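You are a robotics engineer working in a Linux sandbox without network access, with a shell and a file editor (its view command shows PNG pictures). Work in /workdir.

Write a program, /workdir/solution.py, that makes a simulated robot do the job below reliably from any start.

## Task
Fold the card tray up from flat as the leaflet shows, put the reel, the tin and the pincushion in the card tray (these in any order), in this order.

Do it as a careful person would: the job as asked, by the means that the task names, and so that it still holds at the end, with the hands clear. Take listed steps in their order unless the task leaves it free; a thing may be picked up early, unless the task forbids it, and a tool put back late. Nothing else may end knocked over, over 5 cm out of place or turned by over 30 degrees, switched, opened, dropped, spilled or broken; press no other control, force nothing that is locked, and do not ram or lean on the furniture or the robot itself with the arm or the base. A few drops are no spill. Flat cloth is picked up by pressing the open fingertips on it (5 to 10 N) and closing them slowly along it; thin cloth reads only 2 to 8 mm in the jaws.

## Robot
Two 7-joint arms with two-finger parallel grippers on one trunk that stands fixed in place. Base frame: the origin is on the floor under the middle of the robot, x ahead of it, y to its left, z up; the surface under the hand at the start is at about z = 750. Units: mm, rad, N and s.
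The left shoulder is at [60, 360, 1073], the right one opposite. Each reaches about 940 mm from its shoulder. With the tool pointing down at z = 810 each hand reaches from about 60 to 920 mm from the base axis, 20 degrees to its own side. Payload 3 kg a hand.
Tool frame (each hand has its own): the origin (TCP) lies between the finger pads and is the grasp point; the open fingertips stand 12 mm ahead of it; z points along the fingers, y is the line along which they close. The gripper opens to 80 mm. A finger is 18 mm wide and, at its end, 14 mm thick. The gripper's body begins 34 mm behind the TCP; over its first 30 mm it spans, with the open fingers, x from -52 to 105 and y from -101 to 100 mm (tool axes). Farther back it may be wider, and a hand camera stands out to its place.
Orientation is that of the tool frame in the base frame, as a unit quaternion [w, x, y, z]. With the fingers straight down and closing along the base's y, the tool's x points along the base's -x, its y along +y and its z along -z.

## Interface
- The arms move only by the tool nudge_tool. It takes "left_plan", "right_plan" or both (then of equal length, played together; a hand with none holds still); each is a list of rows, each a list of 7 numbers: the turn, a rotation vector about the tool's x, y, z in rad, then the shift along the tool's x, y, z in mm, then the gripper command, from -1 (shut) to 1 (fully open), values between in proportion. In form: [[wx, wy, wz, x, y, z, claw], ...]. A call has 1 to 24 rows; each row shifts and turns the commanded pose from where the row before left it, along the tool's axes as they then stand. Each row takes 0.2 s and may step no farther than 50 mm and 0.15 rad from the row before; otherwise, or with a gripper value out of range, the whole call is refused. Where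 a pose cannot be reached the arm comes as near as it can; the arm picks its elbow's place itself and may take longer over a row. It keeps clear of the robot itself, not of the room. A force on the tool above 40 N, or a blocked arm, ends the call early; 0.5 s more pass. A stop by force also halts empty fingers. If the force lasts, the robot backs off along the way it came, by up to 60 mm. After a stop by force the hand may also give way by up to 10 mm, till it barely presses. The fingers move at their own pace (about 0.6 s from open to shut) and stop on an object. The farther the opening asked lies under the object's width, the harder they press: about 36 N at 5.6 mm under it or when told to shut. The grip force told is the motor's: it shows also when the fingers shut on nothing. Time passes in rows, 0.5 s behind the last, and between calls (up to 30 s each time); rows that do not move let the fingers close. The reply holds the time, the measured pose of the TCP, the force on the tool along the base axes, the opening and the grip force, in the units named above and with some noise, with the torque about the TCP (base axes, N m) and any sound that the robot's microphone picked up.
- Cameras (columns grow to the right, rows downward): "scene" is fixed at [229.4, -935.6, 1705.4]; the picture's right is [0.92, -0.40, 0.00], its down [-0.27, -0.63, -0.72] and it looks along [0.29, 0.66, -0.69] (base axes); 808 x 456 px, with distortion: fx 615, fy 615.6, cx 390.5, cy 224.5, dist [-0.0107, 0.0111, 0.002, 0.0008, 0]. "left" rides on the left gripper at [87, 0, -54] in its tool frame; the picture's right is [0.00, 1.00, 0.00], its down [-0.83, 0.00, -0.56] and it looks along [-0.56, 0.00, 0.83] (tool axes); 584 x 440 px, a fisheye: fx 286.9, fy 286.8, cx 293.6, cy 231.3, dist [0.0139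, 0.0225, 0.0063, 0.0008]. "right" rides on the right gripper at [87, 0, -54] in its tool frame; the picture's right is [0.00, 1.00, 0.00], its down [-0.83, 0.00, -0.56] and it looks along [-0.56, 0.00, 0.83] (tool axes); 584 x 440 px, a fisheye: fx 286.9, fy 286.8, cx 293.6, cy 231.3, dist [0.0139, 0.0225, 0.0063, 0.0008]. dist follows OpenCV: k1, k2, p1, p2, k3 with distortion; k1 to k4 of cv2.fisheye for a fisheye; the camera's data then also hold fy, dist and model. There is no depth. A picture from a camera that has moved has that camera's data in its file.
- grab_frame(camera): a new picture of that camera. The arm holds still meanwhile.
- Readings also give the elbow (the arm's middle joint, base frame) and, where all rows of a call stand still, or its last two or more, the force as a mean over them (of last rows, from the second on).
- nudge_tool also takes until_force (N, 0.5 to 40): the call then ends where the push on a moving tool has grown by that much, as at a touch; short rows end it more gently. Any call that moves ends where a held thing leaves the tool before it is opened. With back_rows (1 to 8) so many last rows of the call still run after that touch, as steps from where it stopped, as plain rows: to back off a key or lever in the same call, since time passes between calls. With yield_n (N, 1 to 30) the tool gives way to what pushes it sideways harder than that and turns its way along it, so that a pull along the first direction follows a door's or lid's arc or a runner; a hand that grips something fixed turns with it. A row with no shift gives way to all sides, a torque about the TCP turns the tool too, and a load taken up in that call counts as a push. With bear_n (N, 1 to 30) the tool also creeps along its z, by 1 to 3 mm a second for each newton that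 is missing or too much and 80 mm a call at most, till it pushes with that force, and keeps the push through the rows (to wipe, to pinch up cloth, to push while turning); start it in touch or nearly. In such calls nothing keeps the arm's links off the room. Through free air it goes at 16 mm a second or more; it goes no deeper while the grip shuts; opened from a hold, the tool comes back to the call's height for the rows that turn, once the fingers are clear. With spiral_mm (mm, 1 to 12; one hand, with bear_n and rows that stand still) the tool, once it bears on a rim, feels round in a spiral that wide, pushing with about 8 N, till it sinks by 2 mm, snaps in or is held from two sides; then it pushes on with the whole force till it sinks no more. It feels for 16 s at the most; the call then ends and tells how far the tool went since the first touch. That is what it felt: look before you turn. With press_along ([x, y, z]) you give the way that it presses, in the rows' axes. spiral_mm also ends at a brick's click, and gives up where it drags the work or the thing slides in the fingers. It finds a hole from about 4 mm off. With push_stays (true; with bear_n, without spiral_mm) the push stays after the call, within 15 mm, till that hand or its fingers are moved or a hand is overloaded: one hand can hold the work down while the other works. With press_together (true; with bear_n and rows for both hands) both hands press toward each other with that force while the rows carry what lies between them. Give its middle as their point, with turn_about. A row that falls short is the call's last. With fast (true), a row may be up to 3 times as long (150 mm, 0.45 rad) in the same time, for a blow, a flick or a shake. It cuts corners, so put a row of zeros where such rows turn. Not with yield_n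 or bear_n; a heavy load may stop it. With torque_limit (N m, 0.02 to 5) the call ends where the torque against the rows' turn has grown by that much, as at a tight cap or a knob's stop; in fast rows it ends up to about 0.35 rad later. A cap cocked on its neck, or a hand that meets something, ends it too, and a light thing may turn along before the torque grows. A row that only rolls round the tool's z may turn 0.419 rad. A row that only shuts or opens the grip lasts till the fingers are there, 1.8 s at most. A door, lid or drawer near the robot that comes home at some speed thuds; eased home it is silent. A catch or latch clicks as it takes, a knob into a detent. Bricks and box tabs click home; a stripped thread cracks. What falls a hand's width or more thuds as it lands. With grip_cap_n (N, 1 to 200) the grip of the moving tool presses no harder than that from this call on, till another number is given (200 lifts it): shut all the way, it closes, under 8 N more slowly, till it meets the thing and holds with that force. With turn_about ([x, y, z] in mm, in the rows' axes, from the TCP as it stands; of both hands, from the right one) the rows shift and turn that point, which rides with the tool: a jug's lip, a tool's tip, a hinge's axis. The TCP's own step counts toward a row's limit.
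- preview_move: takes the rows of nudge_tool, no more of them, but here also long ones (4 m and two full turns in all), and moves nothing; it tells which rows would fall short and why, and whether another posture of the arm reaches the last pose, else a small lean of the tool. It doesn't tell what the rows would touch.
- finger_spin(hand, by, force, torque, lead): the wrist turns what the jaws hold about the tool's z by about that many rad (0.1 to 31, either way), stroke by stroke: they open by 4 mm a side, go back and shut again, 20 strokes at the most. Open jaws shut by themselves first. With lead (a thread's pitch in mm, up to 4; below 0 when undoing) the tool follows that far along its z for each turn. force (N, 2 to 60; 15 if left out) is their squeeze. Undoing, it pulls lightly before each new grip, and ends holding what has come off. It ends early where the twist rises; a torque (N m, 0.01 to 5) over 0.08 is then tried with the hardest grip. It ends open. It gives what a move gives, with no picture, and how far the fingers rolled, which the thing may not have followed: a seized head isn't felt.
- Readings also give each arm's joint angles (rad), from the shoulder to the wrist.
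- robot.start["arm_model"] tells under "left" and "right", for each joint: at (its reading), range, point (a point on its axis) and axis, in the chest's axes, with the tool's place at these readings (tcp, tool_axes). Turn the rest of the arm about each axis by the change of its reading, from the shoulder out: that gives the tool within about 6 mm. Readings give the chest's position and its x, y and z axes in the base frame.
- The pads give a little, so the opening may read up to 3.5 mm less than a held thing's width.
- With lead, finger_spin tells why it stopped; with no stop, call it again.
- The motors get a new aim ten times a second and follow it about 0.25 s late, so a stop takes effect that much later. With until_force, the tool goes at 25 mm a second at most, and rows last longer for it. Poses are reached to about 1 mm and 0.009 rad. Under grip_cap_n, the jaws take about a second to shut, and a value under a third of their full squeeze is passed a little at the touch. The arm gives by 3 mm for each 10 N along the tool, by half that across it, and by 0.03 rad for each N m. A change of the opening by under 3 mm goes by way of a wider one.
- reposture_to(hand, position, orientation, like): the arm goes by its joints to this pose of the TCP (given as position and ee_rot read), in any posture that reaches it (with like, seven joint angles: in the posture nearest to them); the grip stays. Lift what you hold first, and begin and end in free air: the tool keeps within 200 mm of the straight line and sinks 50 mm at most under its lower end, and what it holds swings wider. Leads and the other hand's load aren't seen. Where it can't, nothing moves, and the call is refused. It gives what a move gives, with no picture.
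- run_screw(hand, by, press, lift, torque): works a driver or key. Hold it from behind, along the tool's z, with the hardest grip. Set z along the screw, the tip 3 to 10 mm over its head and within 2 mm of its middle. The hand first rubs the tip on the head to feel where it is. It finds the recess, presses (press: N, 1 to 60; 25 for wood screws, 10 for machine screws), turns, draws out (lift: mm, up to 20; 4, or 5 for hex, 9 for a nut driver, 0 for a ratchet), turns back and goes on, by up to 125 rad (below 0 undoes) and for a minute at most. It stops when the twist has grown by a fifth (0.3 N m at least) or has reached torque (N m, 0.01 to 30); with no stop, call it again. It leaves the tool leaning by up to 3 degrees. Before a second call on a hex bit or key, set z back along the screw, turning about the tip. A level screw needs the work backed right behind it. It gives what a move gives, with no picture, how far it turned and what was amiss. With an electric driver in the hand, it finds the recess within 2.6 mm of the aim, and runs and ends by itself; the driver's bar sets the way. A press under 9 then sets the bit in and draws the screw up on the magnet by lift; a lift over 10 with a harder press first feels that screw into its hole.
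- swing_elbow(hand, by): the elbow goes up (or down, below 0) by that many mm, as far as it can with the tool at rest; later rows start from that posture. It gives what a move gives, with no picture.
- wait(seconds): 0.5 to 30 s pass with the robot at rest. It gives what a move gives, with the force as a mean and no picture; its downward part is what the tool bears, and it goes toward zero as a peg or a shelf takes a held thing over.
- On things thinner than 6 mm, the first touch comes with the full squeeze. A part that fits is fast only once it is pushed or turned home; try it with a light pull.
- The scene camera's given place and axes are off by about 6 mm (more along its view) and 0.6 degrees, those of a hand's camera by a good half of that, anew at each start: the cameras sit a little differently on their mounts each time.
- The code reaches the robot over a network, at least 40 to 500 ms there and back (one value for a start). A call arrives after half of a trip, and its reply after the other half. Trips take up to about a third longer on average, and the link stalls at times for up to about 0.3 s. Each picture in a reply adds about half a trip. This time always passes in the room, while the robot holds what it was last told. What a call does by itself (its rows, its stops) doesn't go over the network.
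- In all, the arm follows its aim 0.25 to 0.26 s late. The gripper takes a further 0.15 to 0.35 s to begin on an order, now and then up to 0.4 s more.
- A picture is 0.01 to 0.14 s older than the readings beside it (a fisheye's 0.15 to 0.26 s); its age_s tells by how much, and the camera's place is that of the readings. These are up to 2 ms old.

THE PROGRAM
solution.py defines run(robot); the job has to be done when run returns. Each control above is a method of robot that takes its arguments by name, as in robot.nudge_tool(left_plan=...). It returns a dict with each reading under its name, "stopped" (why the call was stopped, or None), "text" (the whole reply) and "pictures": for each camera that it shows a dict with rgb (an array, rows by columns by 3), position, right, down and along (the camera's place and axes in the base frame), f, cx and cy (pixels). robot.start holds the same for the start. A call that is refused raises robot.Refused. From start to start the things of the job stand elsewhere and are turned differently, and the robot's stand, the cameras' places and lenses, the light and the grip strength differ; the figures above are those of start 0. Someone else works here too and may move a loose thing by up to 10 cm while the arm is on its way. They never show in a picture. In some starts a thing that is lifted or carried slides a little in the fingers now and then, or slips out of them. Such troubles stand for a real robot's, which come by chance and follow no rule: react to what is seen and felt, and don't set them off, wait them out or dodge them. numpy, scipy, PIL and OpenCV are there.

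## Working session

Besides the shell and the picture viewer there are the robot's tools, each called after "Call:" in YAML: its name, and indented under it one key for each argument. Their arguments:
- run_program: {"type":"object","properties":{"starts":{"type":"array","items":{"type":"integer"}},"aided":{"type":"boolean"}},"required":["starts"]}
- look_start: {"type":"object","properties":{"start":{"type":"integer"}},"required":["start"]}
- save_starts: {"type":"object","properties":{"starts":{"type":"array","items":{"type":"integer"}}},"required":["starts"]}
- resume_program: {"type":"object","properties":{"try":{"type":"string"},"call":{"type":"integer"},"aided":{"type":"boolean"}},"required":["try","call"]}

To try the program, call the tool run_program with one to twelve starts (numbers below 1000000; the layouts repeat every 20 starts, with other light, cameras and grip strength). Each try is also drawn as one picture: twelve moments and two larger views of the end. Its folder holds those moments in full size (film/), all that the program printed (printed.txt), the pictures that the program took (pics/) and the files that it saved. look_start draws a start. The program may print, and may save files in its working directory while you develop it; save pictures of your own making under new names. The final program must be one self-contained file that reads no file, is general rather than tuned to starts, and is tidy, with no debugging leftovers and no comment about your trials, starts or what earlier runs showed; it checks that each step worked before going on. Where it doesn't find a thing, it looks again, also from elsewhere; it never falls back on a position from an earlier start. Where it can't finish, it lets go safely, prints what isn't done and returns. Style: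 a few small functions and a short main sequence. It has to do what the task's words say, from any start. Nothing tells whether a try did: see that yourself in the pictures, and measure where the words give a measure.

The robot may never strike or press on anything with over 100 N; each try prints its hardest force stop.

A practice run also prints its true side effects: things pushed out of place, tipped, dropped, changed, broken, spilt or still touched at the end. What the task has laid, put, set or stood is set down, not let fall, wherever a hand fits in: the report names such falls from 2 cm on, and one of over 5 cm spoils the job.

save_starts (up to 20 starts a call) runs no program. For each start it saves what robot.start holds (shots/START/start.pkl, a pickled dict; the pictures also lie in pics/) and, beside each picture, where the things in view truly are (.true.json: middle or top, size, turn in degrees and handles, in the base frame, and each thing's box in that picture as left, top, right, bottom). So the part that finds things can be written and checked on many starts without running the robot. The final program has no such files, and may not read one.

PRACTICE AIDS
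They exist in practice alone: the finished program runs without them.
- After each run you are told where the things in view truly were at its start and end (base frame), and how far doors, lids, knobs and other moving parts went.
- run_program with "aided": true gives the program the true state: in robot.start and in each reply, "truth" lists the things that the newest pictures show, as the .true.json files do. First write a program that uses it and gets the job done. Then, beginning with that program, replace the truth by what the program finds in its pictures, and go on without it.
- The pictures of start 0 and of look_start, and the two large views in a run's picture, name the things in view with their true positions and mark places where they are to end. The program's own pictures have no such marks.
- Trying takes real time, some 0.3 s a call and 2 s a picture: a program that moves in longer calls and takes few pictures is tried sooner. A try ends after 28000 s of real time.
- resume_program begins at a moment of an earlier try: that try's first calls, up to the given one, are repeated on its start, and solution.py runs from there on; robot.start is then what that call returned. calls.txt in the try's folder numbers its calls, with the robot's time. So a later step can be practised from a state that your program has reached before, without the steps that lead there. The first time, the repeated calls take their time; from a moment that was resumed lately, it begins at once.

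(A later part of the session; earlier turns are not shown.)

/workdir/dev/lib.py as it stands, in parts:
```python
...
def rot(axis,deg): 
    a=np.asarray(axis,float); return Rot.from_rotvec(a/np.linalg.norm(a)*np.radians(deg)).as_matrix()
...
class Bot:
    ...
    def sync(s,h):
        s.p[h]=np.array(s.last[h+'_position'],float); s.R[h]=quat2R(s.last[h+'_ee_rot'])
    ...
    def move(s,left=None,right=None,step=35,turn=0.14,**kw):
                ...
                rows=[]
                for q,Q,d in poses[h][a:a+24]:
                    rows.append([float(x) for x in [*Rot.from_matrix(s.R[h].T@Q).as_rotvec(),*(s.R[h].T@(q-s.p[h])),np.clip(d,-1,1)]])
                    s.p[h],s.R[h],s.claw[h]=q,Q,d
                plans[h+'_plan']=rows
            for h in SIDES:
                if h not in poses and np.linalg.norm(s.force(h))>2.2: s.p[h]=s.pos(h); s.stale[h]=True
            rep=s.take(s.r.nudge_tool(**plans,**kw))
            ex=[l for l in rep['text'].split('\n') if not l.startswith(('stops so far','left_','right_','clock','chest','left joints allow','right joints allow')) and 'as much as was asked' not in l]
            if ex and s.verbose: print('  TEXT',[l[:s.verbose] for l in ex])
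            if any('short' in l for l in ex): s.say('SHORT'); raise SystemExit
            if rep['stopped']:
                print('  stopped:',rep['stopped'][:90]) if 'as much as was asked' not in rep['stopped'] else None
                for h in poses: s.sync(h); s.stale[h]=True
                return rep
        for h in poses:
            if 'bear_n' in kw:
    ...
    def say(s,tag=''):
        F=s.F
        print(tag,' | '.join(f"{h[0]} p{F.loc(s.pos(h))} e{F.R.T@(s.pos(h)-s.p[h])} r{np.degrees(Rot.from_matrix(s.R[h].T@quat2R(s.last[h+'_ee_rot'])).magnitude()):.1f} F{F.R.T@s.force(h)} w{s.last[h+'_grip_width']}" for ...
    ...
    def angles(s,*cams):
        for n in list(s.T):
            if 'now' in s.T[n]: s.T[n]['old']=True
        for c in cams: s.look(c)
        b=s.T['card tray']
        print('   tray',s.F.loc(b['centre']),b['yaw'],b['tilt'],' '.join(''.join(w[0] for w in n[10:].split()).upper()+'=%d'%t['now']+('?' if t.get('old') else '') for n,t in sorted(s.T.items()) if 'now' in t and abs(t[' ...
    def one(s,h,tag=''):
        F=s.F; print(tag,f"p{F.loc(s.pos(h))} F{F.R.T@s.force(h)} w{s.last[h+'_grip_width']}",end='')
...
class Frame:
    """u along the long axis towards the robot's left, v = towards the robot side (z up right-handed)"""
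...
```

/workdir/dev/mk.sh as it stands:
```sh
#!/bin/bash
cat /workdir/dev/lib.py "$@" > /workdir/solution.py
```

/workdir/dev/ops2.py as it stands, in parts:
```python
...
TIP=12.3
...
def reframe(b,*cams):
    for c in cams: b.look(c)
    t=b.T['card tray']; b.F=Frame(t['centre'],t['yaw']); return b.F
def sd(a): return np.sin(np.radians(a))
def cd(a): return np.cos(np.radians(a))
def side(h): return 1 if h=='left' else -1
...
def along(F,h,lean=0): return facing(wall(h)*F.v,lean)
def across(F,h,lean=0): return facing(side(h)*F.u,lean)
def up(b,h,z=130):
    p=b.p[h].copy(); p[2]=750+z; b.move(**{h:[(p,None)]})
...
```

View /workdir/start0/pics/000_scene.png

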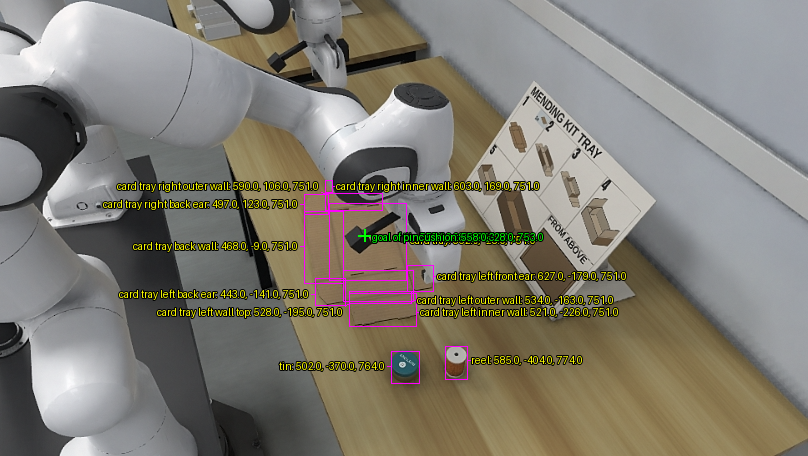

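```bash
cd /workdir; ls pics; ls runs/028_start0 runs/028_start0/pics runs/028_start0/film; cat runs/028_start0/printed.txt; cat runs/028_start0/calls.txt | tail -70 | cut -c1-150
```

```text
leaf.png
rect.png
sheet0.png
sheet1.png
v.png
runs/028_start0:
calls.txt
film
film.png
pics
printed.txt
solution.py

runs/028_start0/film:
00_187s.png
01_198s.png
02_198s.png
03_209s.png
04_209s.png
05_222s.png
06_222s.png
07_234s.png
08_234s.png
09_245s.png
10_245s.png
11_245s.png

runs/028_start0/pics:
165_right.json
165_right.png
166_left.json
166_left.png
170_right.json
170_right.png
176_right.json
176_right.png
178_right.json
178_right.png
180_right.json
180_right.png
183_right.json
183_right.png
185_right.json
185_right.png
187_right.json
187_right.png
189_right.json
189_right.png
191_right.json
191_right.png
194_right.json
194_right.png
196_right.json
196_right.png
198_right.json
198_right.png
200_right.json
200_right.png
202_right.json
202_right.png
204_right.json
204_right.png
207_right.json
207_right.png
209_right.json
209_right.png
211_right.json
211_right.png
213_right.json
213_right.png
215_right.json
215_right.png
217_right.json
217_right.png
219_right.json
219_right.png
222_right.json
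222_right.png
223_scene.json
223_scene.png
hold l p[ 81.1 -64.7  33.1] e[ 0.2 -0.4  4. ] r0.3 F[ 4.9  1.  13.3] w2.6 | r p[-168.3   -0.7  161.8] e[0.3 0.2 0.2] r0.0 F[ 0.8 -0.7  1. ] w49.7
12.5
edge p[-242.5    0.4   12.9] F[-5.6  0.8  0.2] w0.0   tray [0. 0. 2.] 126.0 0 BW=74? FW=89 LBE=83 LFE=85
lift p[-238.1    0.6   35.2] F[-8.2  1.9  1.6] w0.0   tray [0. 0. 2.] 126.0 0 BW=74? FW=89 LBE=83 LFE=85 LIW=8 LOW=2 LWT=9
lift p[-226.4    0.4   53. ] F[-8.2  0.9  3.9] w0.0   tray [0. 0. 1.] 126.0 0 BW=74? FW=89 LBE=83 LFE=85 LIW=25 LWT=17
lift p[-210.    -0.1   65.1] F[-6.1  1.7  5.8] w0.0   tray [0. 0. 1.] 126.0 0 BW=74? FW=89 LBE=83 LFE=85 LIW=47 LWT=17
   tray [0. 0. 2.] 126.0 0 BW=74? FW=89 LBE=83 LFE=85 LIW=21 LOW=0 LWT=5
set p[-240.9   -0.2   15.9] F[-3.   0.7  0.6] w0.0   tray [0. 0. 2.] 126.0 0 BW=74? FW=89 LBE=83 LFE=85 LIW=22 LWT=6
up44 p[-202.3    0.1   76.5] F[-1.2 -1.   0.2] w0.0   tray [0. 0. 2.] 126.0 0 BW=74? FW=89 LBE=83 LFE=85 LIW=39 LOW=17 LWT=14
up68 p[-163.7    0.4  102.9] F[-1.7  0.   0.4] w0.0   tray [0. 0. 2.] 126.0 0 BW=74? FW=89 LBE=83 LFE=86 LIW=41 LOW=41 LWT=15
up90 p[-119.4   -0.   112.8] F[1.2 0.5 1.9] w0.0   tray [0. 0. 2.] 126.0 0 BW=74? FW=89 LBE=83 LFE=88 LIW=39 LOW=68 LWT=14
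over45 p[-86.5   1.2 111. ] F[-0.1 -0.6  1.7] w0.0   tray [0. 0. 1.] 126.0 0 BW=74 FW=89 LBE=91 LFE=89 LIW=34 LOW=90 LWT=12
over90 p[-68.7   0.6  78.1] F[-3.1 -0.5  2.9] w0.0   tray [0. 0. 1.] 126.0 0 BW=74 FW=89 LBE=94 LFE=90 LIW=58 LOW=90 LWT=32
open p[-75.6   0.9  78.6] F[0.3 0.5 3. ] w14.0   tray [0. 0. 1.] 126.0 0 BW=74 FW=89 LBE=86 LFE=89 LIW=66 LOW=79 LWT=33
open p[-83.1   1.   78.4] F[-0.4 -0.8  1.9] w27.9   tray [0. 0. 1.] 126.0 0 BW=74 FW=89 LBE=85 LFE=88 LIW=69 LOW=78 LWT=31
open p[-90.    1.6  78.5] F[0.1 0.6 3.1] w42.0   tray [0. 0. 1.] 126.0 0 BW=74 FW=89 LBE=85 LFE=88 LIW=71 LOW=77 LWT=31
down54 p[-89.7   1.5  77.6] F[ 2.4  9.  26.7] w41.9   tray [0. 0. 1.] 126.0 0 BW=74 FW=90 LBE=85 LFE=88 LIW=73 LOW=77 LWT=30
  TEXT ['stopped in row 3 (right hand): the force on the tool passed its limit at 50 N (the readings are from after the stop); the commanded pose is now the measured one']
  stopped: stopped in row 3 (right hand): the force on the tool passed its limit at 50 N (the reading
down40 p[-90.8   0.9  77.8] F[0.9 0.6 3.5] w42.0   tray [-0.6 -0.8  1. ] 126.0 0 BW=74 FW=90 LBE=85 LFE=88 LIW=75 LOW=77 LWT=29
  TEXT ['stopped in row 5 (right hand): the force on the tool passed its limit at 49 N (the readings are from after the stop); the commanded pose is now the measured one']
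  stopped: stopped in row 5 (right hand): the force on the tool passed its limit at 49 N (the reading
down26 p[-91.4  -0.1  77.6] F[1.1 2.4 5.4] w42.2   tray [-0.6 -0.8  1. ] 126.0 0 BW=75 FW=90 LBE=85 LFE=88 LIW=78 LOW=76 LWT=26
  TEXT ['stopped in row 2 (right hand): the force on the tool passed its limit at 51 N (the readings are from after the stop); the commanded pose is now the measured one']
  stopped: stopped in row 2 (right hand): the force on the tool passed its limit at 51 N (the reading
shut32 p[-95.1  -1.4  77.6] F[1.3 1.1 4.6] w41.8   tray [-1.2 -1.6  1. ] 126.0 0 BW=75 FW=90 LBE=85 LFE=88 LIW=75 LOW=77 LWT=29
  TEXT ['stopped in row 2 (right hand): the force on the tool passed its limit at 56 N (the readings are from after the stop); the commanded pose is now the measured one']
  stopped: stopped in row 2 (right hand): the force on the tool passed its limit at 56 N (the reading
shut22 p[-96.5  -2.7  77.4] F[-0.3  0.1  2.4] w41.7   tray [-1.8 -2.4  1. ] 126.0 0 BW=75 FW=90 LBE=86 LFE=89 LIW=70 LOW=80 LWT=32
  TEXT ['stopped in row 2 (right hand): the force on the tool passed its limit at 42 N (the readings are from after the stop); the commanded pose is now the measured one']
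  stopped: stopped in row 2 (right hand): the force on the tool passed its limit at 42 N (the reading
shut12 p[-99.   -3.2  77.7] F[-0.4  0.7  6.3] w16.0   tray [-1.8 -2.4  2. ] 126.0 0 BW=75 FW=90 LBE=93 LFE=90 LIW=66 LOW=90 LWT=31
  TEXT ['stopped in row 3 (right hand): the force on the tool passed its limit at 44 N (the readings are from after the stop); the commanded pose is now the measured one']
  stopped: stopped in row 3 (right hand): the force on the tool passed its limit at 44 N (the reading
shut p[-97.8  -5.7  64.1] F[-0.9 -0.4  4.3] w40.5   tray [-3.2 -2.6  1. ] 126.0 0 BW=75 FW=89 LBE=90 LFE=89 LIW=95 LOW=89 LWT=23
   tray [-3.2 -2.6  2. ] 126.0 0 BW=75? FW=89 LBE=83 LFE=87 LIW=52 LOW=50 LWT=16
120 170.9 s grab_frame
121 173.3 s nudge_tool
122 173.4 s grab_frame
123 175.0 s nudge_tool
124 175.1 s grab_frame
125 176.7 s nudge_tool
126 176.8 s grab_frame
127 180.3 s nudge_tool
128 180.5 s grab_frame
129 182.0 s nudge_tool
130 183.6 s nudge_tool
131 185.1 s nudge_tool
132 186.5 s nudge_tool
133 186.7 s grab_frame
134 186.9 s grab_frame
135 187.1 s grab_frame
136 187.3 s grab_frame
137 189.4 s nudge_tool
138 191.1 s nudge_tool
139 192.6 s nudge_tool
140 192.7 s grab_frame
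141 196.5 s nudge_tool
142 197.7 s nudge_tool
143 199.2 s nudge_tool
144 201.3 s nudge_tool
145 201.5 s grab_frame
146 203.8 s nudge_tool
147 204.0 s grab_frame
148 206.3 s nudge_tool
149 206.4 s grab_frame
150 208.8 s nudge_tool
151 208.9 s grab_frame
152 211.2 s nudge_tool
153 211.4 s grab_frame
154 213.1 s nudge_tool
155 213.3 s grab_frame
156 216.8 s nudge_tool
157 216.9 s grab_frame
158 219.3 s nudge_tool
159 219.4 s grab_frame
160 221.8 s nudge_tool
161 221.9 s grab_frame
162 224.4 s nudge_tool
163 224.6 s grab_frame
164 227.5 s nudge_tool
165 227.7 s grab_frame
166 229.0 s nudge_tool
167 229.1 s grab_frame
168 230.4 s nudge_tool
169 230.6 s grab_frame
170 231.9 s nudge_tool
171 232.3 s grab_frame
172 234.0 s nudge_tool
173 234.2 s grab_frame
174 235.4 s nudge_tool
175 235.5 s grab_frame
176 237.1 s nudge_tool
177 237.2 s grab_frame
178 238.3 s nudge_tool
179 238.5 s grab_frame
180 239.6 s nudge_tool
181 239.7 s grab_frame
182 240.8 s nudge_tool
183 241.0 s grab_frame
184 242.3 s nudge_tool
185 242.4 s grab_frame
186 243.5 s nudge_tool
187 244.6 s nudge_tool
188 244.7 s grab_frame
189 245.0 s grab_frame
```

View /workdir/pics/leaf.png

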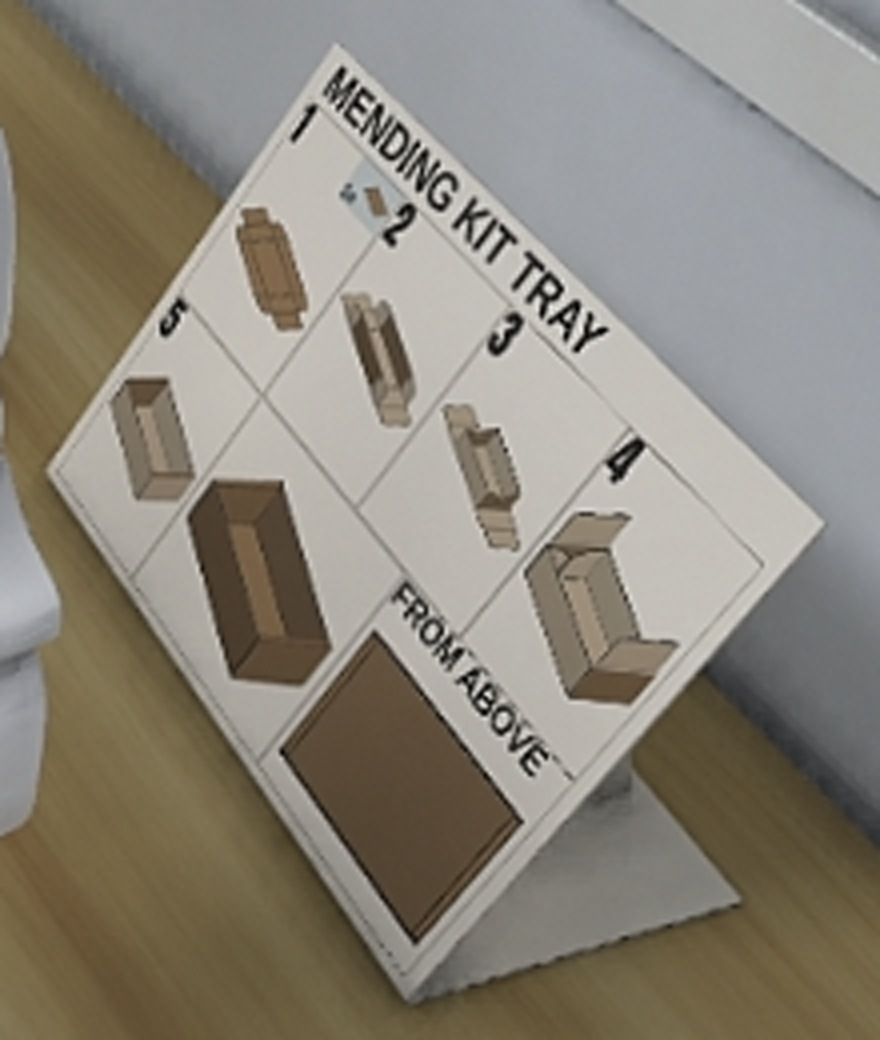

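View /workdir/runs/028_start0/pics/194_right.png

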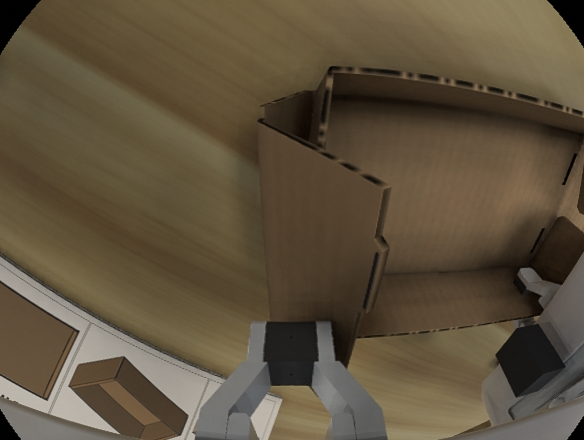

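```bash
cd /workdir; cat > dev/e8.py <<'E'
def run(robot):
    b=Bot(robot); b.F=Frame((512,-31),126); F=reframe(b,'right')
    h='right'; b.show=lambda n:'right' not in n
    b.say('start')
    def pads(ui,uo,z): return (F(side(h)*(ui+uo)/2,0,z+TIP),along(F,h),uo-ui)
    def go(tag,*w,**k):
        r=b.move(**{h:list(w)+H*2},**k); b.one(h,tag); b.angles(h)
        if r['stopped']: raise SystemExit
    go('open',pads(71,90,66),pads(71,110,66),pads(71,136,66),step=6)
    for ui,uo,z in ((71,136,54),(74,134,44),(78,126,36),(84,118,28),(90,113,22),(95,111,20),(99,110,20)):
        go(f'{ui},{uo},{z}',pads(ui,uo,z),step=4)
    go('shut',(None,None,0))
    go('open',(None,None,24))
    up(b,h,130); b.angles(h)
E
dev/mk.sh dev/ops2.py dev/e8.py
```

```text
(no output)
```

Call:
resume_program:
  try: "028_start0"
  call: 165
  aided: true

```text
start 0: the program ran to its end; ended at 238 s after 11 calls; force stops 1, the hardest at 43 N; side effects: kit tray front is still touched; kit tray left inner is still touched; picture: runs/029_start0/film.png
truly, at the start (base frame, mm): card tray middle [562.0, -28.0, 751.0], turned 78.0 degrees; reel middle [585.0, -404.0, 774.0], turned -109.0 degrees; card tray inside top [558.0, -28.0, 753.0], turned 78.0 degrees; tin middle [502.0, -370.0, 764.0], turned 116.0 degrees; pincushion middle [598.0, 286.0, 767.0], turned 129.0 degrees; card tray left inner wall middle [521.0, -226.0, 751.0], turned to 0.0 degrees (shut 90.0, open 0.0); card tray right wall top middle [597.0, 138.0, 751.0], turned to 0.0 degrees (shut 90.0, open 0.0); card tray right inner wall middle [603.0, 169.0, 751.0], turned to 0.0 degrees (shut 90.0, open 0.0); card tray right outer wall middle [590.0, 106.0, 751.0], turned to 0.0 degrees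 (shut 90.0, open 0.0); card tray right back ear middle [497.0, 123.0, 751.0], turned to 0.0 degrees (shut 90.0, open 0.0); card tray left wall top middle [528.0, -195.0, 751.0], turned to 0.0 degrees (shut 90.0, open 0.0); card tray left outer wall middle [534.0, -163.0, 751.0], turned to 0.0 degrees (shut 90.0, open 0.0); card tray left front ear middle [627.0, -179.0, 751.0], turned to 0.0 degrees (shut 90.0, open 0.0); card tray right front ear middle [682.0, 84.0, 751.0], turned to 0.0 degrees (shut 90.0, open 0.0); card tray left back ear middle [443.0, -141.0, 751.0], turned to 0.0 degrees (shut 90.0, open 0.0); card tray back wall middle [468.0, -9.0, 751.0], turned to 0.0 degrees (shut 90.0, open 0.0)
truly, at the end (base frame, mm): card tray middle [513.0, -30.0, 751.0], turned 126.0 degrees; reel middle [585.0, -404.0, 774.0], turned -109.0 degrees; card tray inside top [510.0, -32.0, 753.0], turned 126.0 degrees; tin middle [502.0, -370.0, 764.0], turned 116.0 degrees; pincushion middle [598.0, 286.0, 767.0], turned 129.0 degrees; card tray left inner wall middle [589.0, -135.0, 797.0], turned to 23.7 degrees (shut 90.0, open 0.0); card tray right front ear middle [479.0, 80.0, 779.0], turned to 82.6 degrees (shut 90.0, open 0.0); card tray left outer wall middle [591.0, -138.0, 765.0], turned to 27.6 degrees (shut 90.0, open 0.0); card tray left front ear middle [605.0, -95.0, 779.0], turned to 86.3 degrees (shut 90.0, open 0.0); card tray left back ear middle [538.0, -137.0, 784.0], turned to 96.3 degrees (shut 90.0, open 0.0); card tray left wall top middle [605.0, -157.0, 781.0], turned to 100.7 degrees (shut 90.0, open 0.0); card tray front wall middle [567.0, 9.0, 781.0], turned to 89.6 degrees (shut 90.0, open 0.0); card tray right outer wall middle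 [432.0, 82.0, 752.0], turned to 0.1 degrees (shut 90.0, open 0.0); card tray right back ear middle [416.0, 33.0, 784.0], turned to 85.7 degrees (shut 90.0, open 0.0); card tray right wall top middle [413.0, 108.0, 752.0], turned to 0.3 degrees (shut 90.0, open 0.0); card tray back wall middle [455.0, -72.0, 780.0], turned to 80.0 degrees (shut 90.0, open 0.0)
truly, parts that move: card tray left inner wall turns from 90 (shut) to 0 (open) degrees: 0 at the start, 0 to 85.8 on the way, 23.7 at the end; card tray right wall top turns from 90 (shut) to 0 (open) degrees: 0 at the start, 0 to 0.3 on the way, 0.3 at the end; card tray right inner wall turns from 90 (shut) to 0 (open) degrees: 0 at the start, 0 to 0.2 on the way, 0.2 at the end; card tray right outer wall turns from 90 (shut) to 0 (open) degrees: 0 at the start, 0 to 0.1 on the way, 0.1 at the end; card tray right back ear turns from 90 (shut) to 0 (open) degrees: 0 at the start, 0 to 86 on the way, 85.7 at the end; card tray left wall top turns from 90 (shut) to 0 (open) degrees: 0 at the start, 0 to 101.5 on the way, 100.7 at the end; card tray left outer wall turns from 90 (shut) to 0 (open) degrees: 0 at the start, -0.1 to 90.5 on the way, 27.6 at the end; card tray left front ear turns from 90 (shut) to 0 (open) degrees: 0 at the start, 0 to 90.1 on the way, 86.3 at the end
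start l p[ 80.8 -66.5  32.4] e[0. 0. 0.] r0.0 F[ 2.8  0.2 12.1] w2.7 | r p[-68.8   0.8  78.4] e[0. 0. 0.] r0.0 F[-3.4 -0.6  3.2] w0.0
open p[-102.5    0.1   78.2] F[-1.5 -1.   2.4] w65.5   tray [0. 0. 1.] 126.0 0 BW=74 FW=89 LBE=83 LFE=86 LIW=65 LOW=43 LWT=28
71,136,54 p[-102.1    0.2   67. ] F[-1.  -1.2  3.3] w65.5   tray [0. 0. 1.] 126.0 0 BW=74 FW=89 LBE=83 LFE=86 LIW=85 LOW=37 LWT=31
74,134,44 p[-107.6    0.1   62.9] F[-10.3   2.9  17.5] w61.1   tray [0. 0. 1.] 126.0 0 BW=75 FW=89 LBE=79 LFE=86 LIW=85 LOW=32 LWT=33
78,126,36 p[-107.1   -0.6   58.3] F[-12.7   6.5  25.1] w50.0   tray [ 0.8 -0.6  1. ] 126.0 0 BW=80 FW=90 LBE=99 LFE=84 LIW=31 LOW=28 LWT=93
  TEXT ['stopped in row 4 (right hand): the force on the tool passed its limit at 43 N (the readings are from after the stop); the commanded pose is now the measured one']
  stopped: stopped in row 4 (right hand): the force on the tool passed its limit at 43 N (the reading
84,118,28 p[-113.2   -1.    58.1] F[-3.4  0.5  6.5] w34.8   tray [ 1.6 -1.2  1. ] 126.0 0 BW=80 FW=89 LBE=96 LFE=86 LIW=23 LOW=28 LWT=100
```

```bash
cd /workdir; cat >> dev/ops2.py <<'E'
def pads(F,h,A,B):
    """pose with the pad corner of the outer fingertip at A=(u,z) and of the inner one at B"""
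    A,B=np.array(A,float),np.array(B,float); e=side(h); m=(A+B)/2
    lean=np.degrees(np.arctan2(B[1]-A[1],A[0]-B[0]))
    R=rot(np.cross(Z,e*F.u),lean)@along(F,h)
    return (F(e*m[0],0,m[1])-R[:,2]*TIP,R,float(np.linalg.norm(A-B)))
def onflap(beta,r): return np.array([104-r*sd(beta)+1.4*cd(beta),65+r*cd(beta)+1.4*sd(beta)])
E
cat > dev/e8.py <<'E'
def run(robot):
    b=Bot(robot); b.F=Frame((512,-31),126); F=reframe(b,'right')
    h='right'; b.show=lambda n:'right' not in n
    b.say('start')
    def go(tag,*w,**k):
        r=b.move(**{h:list(w)+H*2},**k); b.one(h,tag); b.angles(h)
        if r['stopped']: raise SystemExit
    d=np.array([cd(35),-sd(35)]); B=onflap(52,32)
    go('lean',pads(F,h,B+d*0.01,B),step=6)
    go('open',pads(F,h,B+d*54,B),step=5)
    for A,be in (((111,46),78),((110,42),100),((110,38),125),((110,34),150),((110,32),168)):
        go(f'{be}',pads(F,h,A,onflap(be,33)),step=5)
    go('shut',(F(side(h)*104.5,0,32+TIP),along(F,h),0),grip_cap_n=10)
    go('down',(F(side(h)*104.5,0,22+TIP),along(F,h),0),step=3)
    go('open',(None,None,24),grip_cap_n=200)
    up(b,h,130); b.angles(h)
E
dev/mk.sh dev/ops2.py dev/e8.py
```

```text
(no output)
```

Call:
resume_program:
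  try: "028_start0"
  call: 163
  aided: true

```text
start 0: the program ran to its end; ended at 233 s after 9 calls; force stops 1, the hardest at 41 N; side effects: kit tray front is still touched; kit tray left inner is still touched; picture: runs/030_start0/film.png
truly, at the start (base frame, mm): card tray middle [562.0, -28.0, 751.0], turned 78.0 degrees; reel middle [585.0, -404.0, 774.0], turned -109.0 degrees; card tray inside top [558.0, -28.0, 753.0], turned 78.0 degrees; tin middle [502.0, -370.0, 764.0], turned 116.0 degrees; pincushion middle [598.0, 286.0, 767.0], turned 129.0 degrees; card tray left inner wall middle [521.0, -226.0, 751.0], turned to 0.0 degrees (shut 90.0, open 0.0); card tray right wall top middle [597.0, 138.0, 751.0], turned to 0.0 degrees (shut 90.0, open 0.0); card tray right inner wall middle [603.0, 169.0, 751.0], turned to 0.0 degrees (shut 90.0, open 0.0); card tray right outer wall middle [590.0, 106.0, 751.0], turned to 0.0 degrees (shut 90.0, open 0.0); card tray right back ear middle [497.0, 123.0, 751.0], turned to 0.0 degrees (shut 90.0, open 0.0); card tray left wall top middle [528.0, -195.0, 751.0], turned to 0.0 degrees (shut 90.0, open 0.0); card tray left outer wall middle [534.0, -163.0, 751.0], turned to 0.0 degrees (shut 90.0, open 0.0); card tray left front ear middle [627.0, -179.0, 751.0], turned to 0.0 degrees (shut 90.0, open 0.0); card tray right front ear middle [682.0, 84.0, 751.0], turned to 0.0 degrees (shut 90.0, open 0.0); card tray left back ear middle [443.0, -141.0, 751.0], turned to 0.0 degrees (shut 90.0, open 0.0); card tray back wall middle [468.0, -9.0, 751.0], turned to 0.0 degrees (shut 90.0, open 0.0)
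truly, at the end (base frame, mm): card tray middle [514.0, -32.0, 751.0], turned 126.0 degrees; reel middle [585.0, -404.0, 774.0], turned -109.0 degrees; card tray inside top [511.0, -34.0, 753.0], turned 126.0 degrees; tin middle [502.0, -370.0, 764.0], turned 116.0 degrees; pincushion middle [598.0, 286.0, 767.0], turned 129.0 degrees; card tray left inner wall middle [590.0, -137.0, 806.0], turned to 87.6 degrees (shut 90.0, open 0.0); card tray right front ear middle [480.0, 78.0, 779.0], turned to 82.6 degrees (shut 90.0, open 0.0); card tray left wall top middle [605.0, -157.0, 791.0], turned to 29.1 degrees (shut 90.0, open 0.0); card tray left front ear middle [606.0, -96.0, 779.0], turned to 86.2 degrees (shut 90.0, open 0.0); card tray left back ear middle [541.0, -146.0, 786.0], turned to 83.3 degrees (shut 90.0, open 0.0); card tray left outer wall middle [591.0, -138.0, 770.0], turned to 38.6 degrees (shut 90.0, open 0.0); card tray front wall middle [568.0, 7.0, 781.0], turned to 89.9 degrees (shut 90.0, open 0.0); card tray right outer wall middle [433.0, 80.0, 752.0], turned to 0.1 degrees (shut 90.0, open 0.0); card tray right back ear middle [414.0, 29.0, 786.0], turned to 85.7 degrees (shut 90.0, open 0.0); card tray right wall top middle [414.0, 106.0, 752.0], turned to 0.3 degrees (shut 90.0, open 0.0); card tray right inner wall middle [395.0, 132.0, 752.0], turned to 0.2 degrees (shut 90.0, open 0.0)
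truly, parts that move: card tray left inner wall turns from 90 (shut) to 0 (open) degrees: 0 at the start, 0 to 87.6 on the way, 87.6 at the end; card tray right wall top turns from 90 (shut) to 0 (open) degrees: 0 at the start, 0 to 0.3 on the way, 0.3 at the end; card tray right inner wall turns from 90 (shut) to 0 (open) degrees: 0 at the start, 0 to 0.2 on the way, 0.2 at the end; card tray right outer wall turns from 90 (shut) to 0 (open) degrees: 0 at the start, 0 to 0.1 on the way, 0.1 at the end; card tray right back ear turns from 90 (shut) to 0 (open) degrees: 0 at the start, 0 to 86 on the way, 85.7 at the end; card tray left wall top turns from 90 (shut) to 0 (open) degrees: 0 at the start, 0 to 33.5 on the way, 29.1 at the end; card tray left outer wall turns from 90 (shut) to 0 (open) degrees: 0 at the start, -0.1 to 90.4 on the way, 38.6 at the end; card tray left front ear turns from 90 (shut) to 0 (open) degrees: 0 at the start, 0 to 90 on the way, 86.2 at the end
start l p[ 80.9 -66.4  32.5] e[0. 0. 0.] r0.0 F[ 1.6  0.2 14.1] w2.7 | r p[-86.5   1.3 111.1] e[0. 0. 0.] r0.0 F[-1.3 -0.8  1. ] w0.0
lean p[-86.7  -1.4  96.3] F[-0.6 -0.1  2.9] w0.0   tray [0. 0. 1.] 126.0 0 BW=74 FW=89 LBE=91 LFE=90 LIW=40 LOW=90 LWT=14
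open p[-113.5   -1.7   84.7] F[-5.9  1.4 10.3] w53.2   tray [0. 0. 1.] 126.0 0 BW=74? FW=89 LBE=70 LFE=86 LIW=87 LOW=36 LWT=28
78 p[-109.6   -1.8   83.7] F[-15.    6.4  33.4] w46.8   tray [0. 0. 1.] 126.0 0 BW=74? FW=89 LBE=81 LFE=86 LIW=83 LOW=41 LWT=33
  TEXT ['stopped in row 3 (right hand): the force on the tool passed its limit at 41 N (the readings are from after the stop); the commanded pose is now the measured one']
  stopped: stopped in row 3 (right hand): the force on the tool passed its limit at 41 N (the reading
100 p[-109.7   -2.6   82.7] F[-1.3 -0.9  3.6] w48.2   tray [-0.6 -0.8  1. ] 126.0 0 BW=74? FW=89 LBE=83 LFE=86 LIW=87 LOW=38 LWT=29
```

```bash
cd /workdir; ls runs/030_start0/pics/*.png; python3 -c "
import cv2,glob,numpy as np
f=sorted(glob.glob('runs/030_start0/pics/*_right.png'))[-5:-1]
im=[cv2.imread(x) for x in f]
cv2.imwrite('pics/v.png',np.vstack([np.hstack(im[:2]),np.hstack(im[2:4])]))"
```

```text
runs/030_start0/pics/197_right.png
runs/030_start0/pics/198_right.png
runs/030_start0/pics/200_right.png
runs/030_start0/pics/202_right.png
runs/030_start0/pics/204_right.png
runs/030_start0/pics/206_right.png
```

View /workdir/pics/v.png

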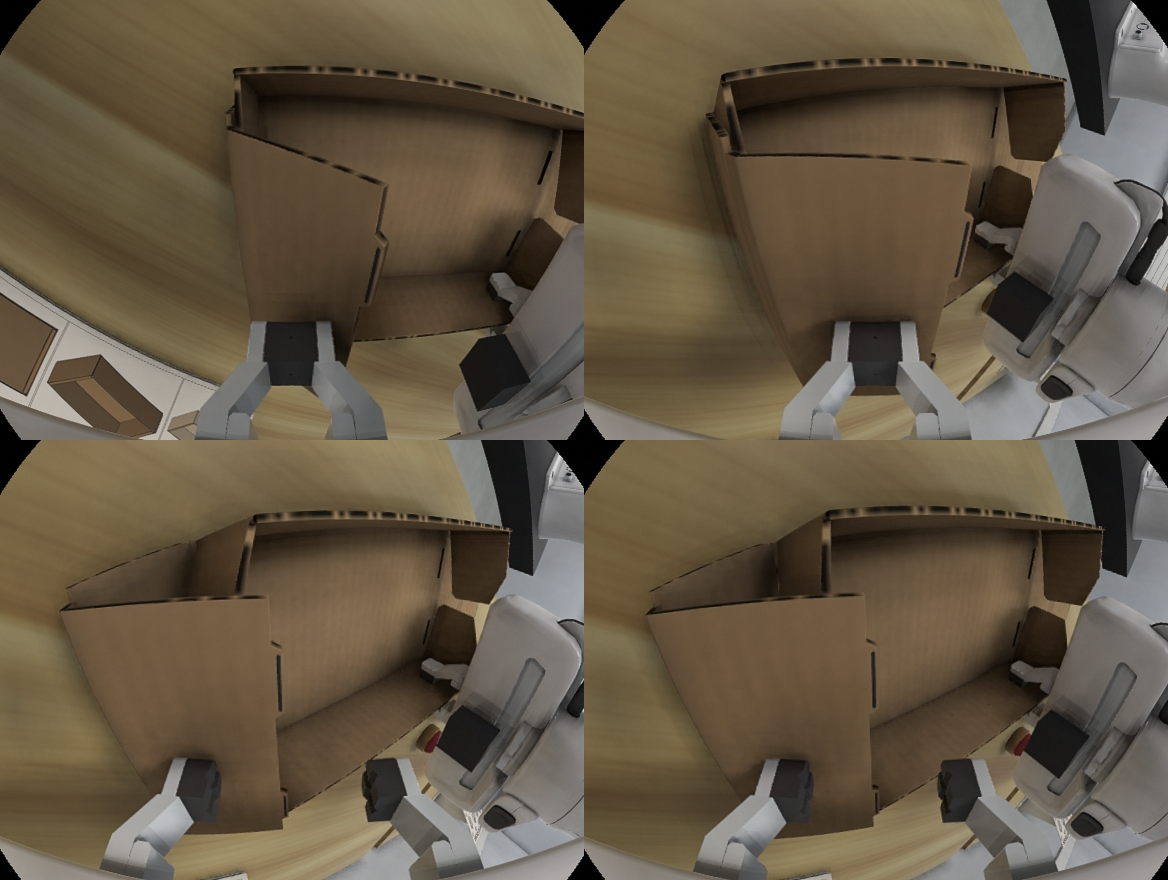

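```bash
cd /workdir; python3 - <<'E'
s=open('dev/e8.py').read()
s=s.replace("""    go('lean',pads(F,h,B+d*0.01,B),step=6)
    go('open',pads(F,h,B+d*54,B),step=5)
""","""    go('open',pads(F,h,(86.5+60,99),(86.5,99)),step=5)
    go('lean',pads(F,h,B+d*60,B),step=6)
""").replace("(((111,46),78)","(((113,48),62),((111,46),78)")
open('dev/e8.py','w').write(s)
E
dev/mk.sh dev/ops2.py dev/e8.py
```

```text
(no output)
```

Call:
resume_program:
  try: "028_start0"
  call: 163
  aided: true

```text
start 0: the program ran to its end; ended at 238 s after 13 calls; force stops 0; side effects: kit tray front is still touched; kit tray left side is still touched; kit tray left inner is still touched; picture: runs/031_start0/film.png
truly, at the start (base frame, mm): card tray middle [562.0, -28.0, 751.0], turned 78.0 degrees; reel middle [585.0, -404.0, 774.0], turned -109.0 degrees; card tray inside top [558.0, -28.0, 753.0], turned 78.0 degrees; tin middle [502.0, -370.0, 764.0], turned 116.0 degrees; pincushion middle [598.0, 286.0, 767.0], turned 129.0 degrees; card tray left inner wall middle [521.0, -226.0, 751.0], turned to 0.0 degrees (shut 90.0, open 0.0); card tray right wall top middle [597.0, 138.0, 751.0], turned to 0.0 degrees (shut 90.0, open 0.0); card tray right inner wall middle [603.0, 169.0, 751.0], turned to 0.0 degrees (shut 90.0, open 0.0); card tray right outer wall middle [590.0, 106.0, 751.0], turned to 0.0 degrees (shut 90.0, open 0.0); card tray right back ear middle [497.0, 123.0, 751.0], turned to 0.0 degrees (shut 90.0, open 0.0); card tray left wall top middle [528.0, -195.0, 751.0], turned to 0.0 degrees (shut 90.0, open 0.0); card tray left outer wall middle [534.0, -163.0, 751.0], turned to 0.0 degrees (shut 90.0, open 0.0); card tray left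 front ear middle [627.0, -179.0, 751.0], turned to 0.0 degrees (shut 90.0, open 0.0); card tray right front ear middle [682.0, 84.0, 751.0], turned to 0.0 degrees (shut 90.0, open 0.0); card tray left back ear middle [443.0, -141.0, 751.0], turned to 0.0 degrees (shut 90.0, open 0.0); card tray back wall middle [468.0, -9.0, 751.0], turned to 0.0 degrees (shut 90.0, open 0.0)
truly, at the end (base frame, mm): card tray middle [513.0, -32.0, 751.0], turned 126.0 degrees; reel middle [585.0, -404.0, 774.0], turned -109.0 degrees; card tray inside top [510.0, -35.0, 753.0], turned 126.0 degrees; tin middle [502.0, -370.0, 764.0], turned 116.0 degrees; pincushion middle [598.0, 286.0, 767.0], turned 129.0 degrees; card tray left wall top middle [576.0, -119.0, 813.0], turned to 16.4 degrees (shut 90.0, open 0.0); card tray left inner wall middle [560.0, -97.0, 805.0], turned to 97.5 degrees (shut 90.0, open 0.0); card tray left outer wall middle [577.0, -120.0, 781.0], turned to 89.8 degrees (shut 90.0, open 0.0); card tray right front ear middle [479.0, 78.0, 779.0], turned to 82.6 degrees (shut 90.0, open 0.0); card tray left front ear middle [605.0, -96.0, 779.0], turned to 89.6 degrees (shut 90.0, open 0.0); card tray left back ear middle [538.0, -143.0, 786.0], turned to 90.5 degrees (shut 90.0, open 0.0); card tray front wall middle [567.0, 7.0, 781.0], turned to 89.8 degrees (shut 90.0, open 0.0); card tray right outer wall middle [433.0, 79.0, 752.0], turned to 0.1 degrees (shut 90.0, open 0.0); card tray right back ear middle [414.0, 28.0, 786.0], turned to 85.7 degrees (shut 90.0, open 0.0); card tray right wall top middle [414.0, 105.0, 752.0], turned to 0.3 degrees (shut 90.0, open 0.0); card tray back wall middle [453.0, -76.0, 780.0], turned to 74.5 degrees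 (shut 90.0, open 0.0)
truly, parts that move: card tray left inner wall turns from 90 (shut) to 0 (open) degrees: 0 at the start, 0 to 97.5 on the way, 97.5 at the end; card tray right wall top turns from 90 (shut) to 0 (open) degrees: 0 at the start, 0 to 0.3 on the way, 0.3 at the end; card tray right inner wall turns from 90 (shut) to 0 (open) degrees: 0 at the start, 0 to 0.2 on the way, 0.2 at the end; card tray right outer wall turns from 90 (shut) to 0 (open) degrees: 0 at the start, 0 to 0.1 on the way, 0.1 at the end; card tray right back ear turns from 90 (shut) to 0 (open) degrees: 0 at the start, 0 to 85.7 on the way, 85.7 at the end; card tray left wall top turns from 90 (shut) to 0 (open) degrees: 0 at the start, 0 to 23.5 on the way, 16.4 at the end; card tray left outer wall turns from 90 (shut) to 0 (open) degrees: 0 at the start, 0 to 90.5 on the way, 89.8 at the end; card tray left front ear turns from 90 (shut) to 0 (open) degrees: 0 at the start, 0 to 90.1 on the way, 89.6 at the end
start l p[ 80.8 -66.5  32.3] e[0. 0. 0.] r0.0 F[ 1.7  1.2 14.7] w2.6 | r p[-86.4   1.2 110.7] e[0. 0. 0.] r0.0 F[-0.7 -1.3  2.2] w0.1
open p[-116.3   -0.4  112.1] F[ 0.6 -0.3  1.9] w60.3   tray [0. 0. 1.] 126.0 0 BW=74 FW=89 LBE=88 LFE=89 LIW=38 LOW=88 LWT=13
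lean p[-111.1   -1.7   79.6] F[-0.5 -0.2  2.2] w60.6   tray [0. 0. 1.] 126.0 0 BW=74? FW=89 LBE=90 LFE=89 LIW=40 LOW=89 LWT=14
62 p[-103.    -0.6   74.3] F[-2.2  0.1  1.3] w50.5   tray [0. 0. 2.] 126.0 0 BW=74 FW=89 LBE=92 LFE=90 LIW=44 LOW=90 LWT=18
78 p[-97.2  -0.2  70.3] F[-0.4  0.2  3.2] w47.6   tray [0. 0. 1.] 126.0 0 BW=74 FW=89 LBE=92 LFE=90 LIW=55 LOW=90 LWT=23
100 p[-95.7  -0.2  62.5] F[-0.5 -0.2  2.4] w43.7   tray [0. 0. 1.] 126.0 0 BW=74 FW=89 LBE=91 LFE=89 LIW=79 LOW=89 LWT=20
  TEXT ['stopped in row 4 (right hand): the held thing left the tool; the commanded pose is now the measured one']
  stopped: stopped in row 4 (right hand): the held thing left the tool; the commanded pose is now the
125 p[-96.2  -1.4  61. ] F[-0.9 -2.2  2.7] w35.7   tray [0. 0. 1.] 126.0 0 BW=74 FW=89 LBE=90 LFE=89 LIW=97 LOW=89 LWT=16
```

```bash
cd /workdir; python3 - <<'E'
s=open('dev/e8.py').read()
s=s.replace("""        r=b.move(**{h:list(w)+H*2},**k); b.one(h,tag); b.angles(h)
""","""        for i in range(4):
            r=b.move(**{h:list(w)+H*2},**k)
            if 'left the tool' not in (r['stopped'] or ''): break
        b.one(h,tag); b.angles(h)
""")
open('dev/e8.py','w').write(s)
s=open('dev/lib.py').read()
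s=s.replace("'left joints allow','right joints allow')","'left joints allow','right joints allow','stopped in')")
open('dev/lib.py','w').write(s)
E
dev/mk.sh dev/ops2.py dev/e8.py
```

```text
(no output)
```

Call:
resume_program:
  try: "028_start0"
  call: 163
  aided: true

```text
start 0: the program ran to its end; ended at 251 s after 26 calls; force stops 0; side effects: kit tray front is still touched; picture: runs/032_start0/film.png
truly, at the start (base frame, mm): card tray middle [562.0, -28.0, 751.0], turned 78.0 degrees; reel middle [585.0, -404.0, 774.0], turned -109.0 degrees; card tray inside top [558.0, -28.0, 753.0], turned 78.0 degrees; tin middle [502.0, -370.0, 764.0], turned 116.0 degrees; pincushion middle [598.0, 286.0, 767.0], turned 129.0 degrees; card tray left inner wall middle [521.0, -226.0, 751.0], turned to 0.0 degrees (shut 90.0, open 0.0); card tray right wall top middle [597.0, 138.0, 751.0], turned to 0.0 degrees (shut 90.0, open 0.0); card tray right inner wall middle [603.0, 169.0, 751.0], turned to 0.0 degrees (shut 90.0, open 0.0); card tray right outer wall middle [590.0, 106.0, 751.0], turned to 0.0 degrees (shut 90.0, open 0.0); card tray right back ear middle [497.0, 123.0, 751.0], turned to 0.0 degrees (shut 90.0, open 0.0); card tray left wall top middle [528.0, -195.0, 751.0], turned to 0.0 degrees (shut 90.0, open 0.0); card tray left outer wall middle [534.0, -163.0, 751.0], turned to 0.0 degrees (shut 90.0, open 0.0); card tray left front ear middle [627.0, -179.0, 751.0], turned to 0.0 degrees (shut 90.0, open 0.0); card tray right front ear middle [682.0, 84.0, 751.0], turned to 0.0 degrees (shut 90.0, open 0.0); card tray left back ear middle [443.0, -141.0, 751.0], turned to 0.0 degrees (shut 90.0, open 0.0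); card tray back wall middle [468.0, -9.0, 751.0], turned to 0.0 degrees (shut 90.0, open 0.0)
truly, at the end (base frame, mm): card tray middle [514.0, -34.0, 752.0], turned 126.0 degrees; reel middle [585.0, -404.0, 774.0], turned -109.0 degrees; card tray inside top [511.0, -36.0, 753.0], turned 126.0 degrees; tin middle [502.0, -370.0, 764.0], turned 116.0 degrees; card tray right front ear middle [480.0, 76.0, 779.0], turned to 82.6 degrees (shut 90.0, open 0.0); card tray left inner wall middle [588.0, -134.0, 822.0], turned to 66.6 degrees (shut 90.0, open 0.0); card tray front wall middle [568.0, 6.0, 781.0], turned to 89.8 degrees (shut 90.0, open 0.0); card tray left wall top middle [600.0, -151.0, 800.0], turned to 21.6 degrees (shut 90.0, open 0.0); card tray right outer wall middle [433.0, 77.0, 752.0], turned to 0.2 degrees (shut 90.0, open 0.0); card tray left back ear middle [542.0, -148.0, 786.0], turned to 83.3 degrees (shut 90.0, open 0.0); card tray left front ear middle [607.0, -98.0, 779.0], turned to 87.1 degrees (shut 90.0, open 0.0); card tray left outer wall middle [589.0, -136.0, 774.0], turned to 51.2 degrees (shut 90.0, open 0.0); card tray right back ear middle [415.0, 26.0, 786.0], turned to 85.7 degrees (shut 90.0, open 0.0); card tray right wall top middle [414.0, 104.0, 752.0], turned to 0.3 degrees (shut 90.0, open 0.0); card tray right inner wall middle [395.0, 129.0, 752.0], turned to 0.2 degrees (shut 90.0, open 0.0); card tray back wall middle [455.0, -77.0, 780.0], turned to 75.1 degrees (shut 90.0, open 0.0)
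truly, parts that move: card tray left inner wall turns from 90 (shut) to 0 (open) degrees: 0 at the start, 0 to 114.1 on the way, 66.6 at the end; card tray right wall top turns from 90 (shut) to 0 (open) degrees: 0 at the start, 0 to 0.3 on the way, 0.3 at the end; card tray right inner wall turns from 90 (shut) to 0 (open) degrees: 0 at the start, 0 to 0.2 on the way, 0.2 at the end; card tray right outer wall turns from 90 (shut) to 0 (open) degrees: 0 at the start, 0 to 0.2 on the way, 0.2 at the end; card tray right back ear turns from 90 (shut) to 0 (open) degrees: 0 at the start, 0 to 85.7 on the way, 85.7 at the end; card tray left wall top turns from 90 (shut) to 0 (open) degrees: 0 at the start, 0 to 44.3 on the way, 21.6 at the end; card tray left outer wall turns from 90 (shut) to 0 (open) degrees: 0 at the start, 0 to 90.5 on the way, 51.2 at the end; card tray left front ear turns from 90 (shut) to 0 (open) degrees: 0 at the start, 0 to 90.1 on the way, 87.1 at the end
start l p[ 80.8 -66.5  32.3] e[0. 0. 0.] r0.0 F[ 1.7  1.2 14.7] w2.6 | r p[-86.4   1.2 110.7] e[0. 0. 0.] r0.0 F[-0.7 -1.3  2.2] w0.1
open p[-116.3   -0.4  112.1] F[ 0.6 -0.3  1.9] w60.3   tray [0. 0. 1.] 126.0 0 BW=74 FW=89 LBE=88 LFE=89 LIW=38 LOW=88 LWT=13
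lean p[-111.1   -1.7   79.6] F[-0.5 -0.2  2.2] w60.6   tray [0. 0. 1.] 126.0 0 BW=74? FW=89 LBE=90 LFE=89 LIW=40 LOW=89 LWT=14
62 p[-103.    -0.6   74.3] F[-2.2  0.1  1.3] w50.5   tray [0. 0. 2.] 126.0 0 BW=74 FW=89 LBE=92 LFE=90 LIW=44 LOW=90 LWT=18
78 p[-97.2  -0.2  70.3] F[-0.4  0.2  3.2] w47.6   tray [0. 0. 1.] 126.0 0 BW=74 FW=89 LBE=92 LFE=90 LIW=55 LOW=90 LWT=23
100 p[-95.7  -0.2  62.5] F[-0.5 -0.2  2.4] w43.7   tray [0. 0. 1.] 126.0 0 BW=74 FW=89 LBE=91 LFE=89 LIW=79 LOW=89 LWT=20
  stopped: stopped in row 4 (right hand): the held thing left the tool; the commanded pose is now the
125 p[-96.9  -1.4  58.2] F[ 1.2  0.1 11.3] w35.1   tray [0. 0. 1.] 126.0 0 BW=75 FW=89 LBE=90 LFE=89 LIW=101 LOW=90 LWT=17
150 p[-96.6  -1.6  56.5] F[ 6.5  3.8 22.2] w30.6   tray [-1.4 -0.2  1. ] 126.0 0 BW=76 FW=90 LBE=89 LFE=89 LIW=109 LOW=89 LWT=17
168 p[-99.1  -2.7  55.3] F[12.6  5.2 26.5] w26.2   tray [-1.4 -0.2  1. ] 126.0 0 BW=77 FW=90 LBE=89 LFE=89 LIW=113 LOW=89 LWT=22
shut p[-100.2   -2.7   53.7] F[ 9.1  1.8 21.5] w24.4   tray [-1.4 -0.2  1. ] 126.0 0 BW=79 FW=90 LBE=89 LFE=89 LIW=112 LOW=89 LWT=31
down p[-101.1   -3.4   41. ] F[ 8.3 -2.6 16.1] w21.8   tray [-1.4 -0.2  1. ] 126.0 0 BW=80 FW=89 LBE=89 LFE=89 LIW=114 LOW=89 LWT=44
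open p[-101.1   -3.1   39.4] F[ 2.8 -0.7 -0.1] w24.4   tray [-1.4 -0.2  2. ] 126.0 0 BW=81 FW=89 LBE=89 LFE=89 LIW=113 LOW=89 LWT=43
   tray [-2.2  0.4  2. ] 126.0 0 BW=75 FW=89 LBE=83 LFE=87 LIW=66 LOW=51 LWT=21
```

```bash
cd /workdir; cat >> dev/ops2.py <<'E'
def brace(b,h):
    F=b.F; at=lambda z,w:(F(side(h)*107,0,z+TIP),across(F,h),w)
    b.sync(h); b.move(**{h:[(None,None,40)]}); up(b,h,90); b.move(**{h:[at(78,80),at(68,80)]+H})
    b.move(**{h:H*5},bear_n=7); b.one(h,'on ears'); b.angles(h)
    for w in (70,60,50):
        b.move(**{h:[(b.p[h]-Z*1.2,None,w)]+H*2}); b.one(h,f'w{w}')
        b.move(**{h:H*4},bear_n=9 if w>50 else 12,push_stays=w==50); b.one(h,''); b.angles(h)
E
cat > dev/e8.py <<'E'
def run(robot):
    b=Bot(robot); b.F=Frame((512,-31),126); F=reframe(b,'right')
    h='right'; b.show=lambda n:'right' not in n
    b.claw[h]=47/40-1
    brace(b,'left'); F=reframe(b,'right')
    def go(tag,*w,**k):
        for i in range(4):
            r=b.move(**{h:list(w)+H*2},**k)
            if 'left the tool' not in (r['stopped'] or ''): break
        b.one(h,tag); b.angles(h)
        if r['stopped']: raise SystemExit
    for A,be in (((110,42),100),((110,38),125),((110,34),150),((110,32),168)):
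        go(f'{be}',pads(F,h,A,onflap(be,33)),step=5)
    go('shut',(F(side(h)*104.5,0,32+TIP),along(F,h),0),grip_cap_n=10)
    go('down',(F(side(h)*104.5,0,22+TIP),along(F,h),0),step=3)
    go('open',(None,None,24),grip_cap_n=200)
    up(b,h,130); b.angles(h)
E
dev/mk.sh dev/ops2.py dev/e8.py; sed -n 164,176p runs/032_start0/calls.txt
```

```text
164 224.8 s grab_frame
165 227.3 s nudge_tool
166 227.5 s grab_frame
167 229.8 s nudge_tool
168 230.1 s grab_frame
169 231.6 s nudge_tool
170 231.8 s grab_frame
171 233.5 s nudge_tool
172 233.6 s grab_frame
173 235.8 s nudge_tool
174 236.0 s grab_frame
175 237.8 s nudge_tool
176 239.2 s nudge_tool
```

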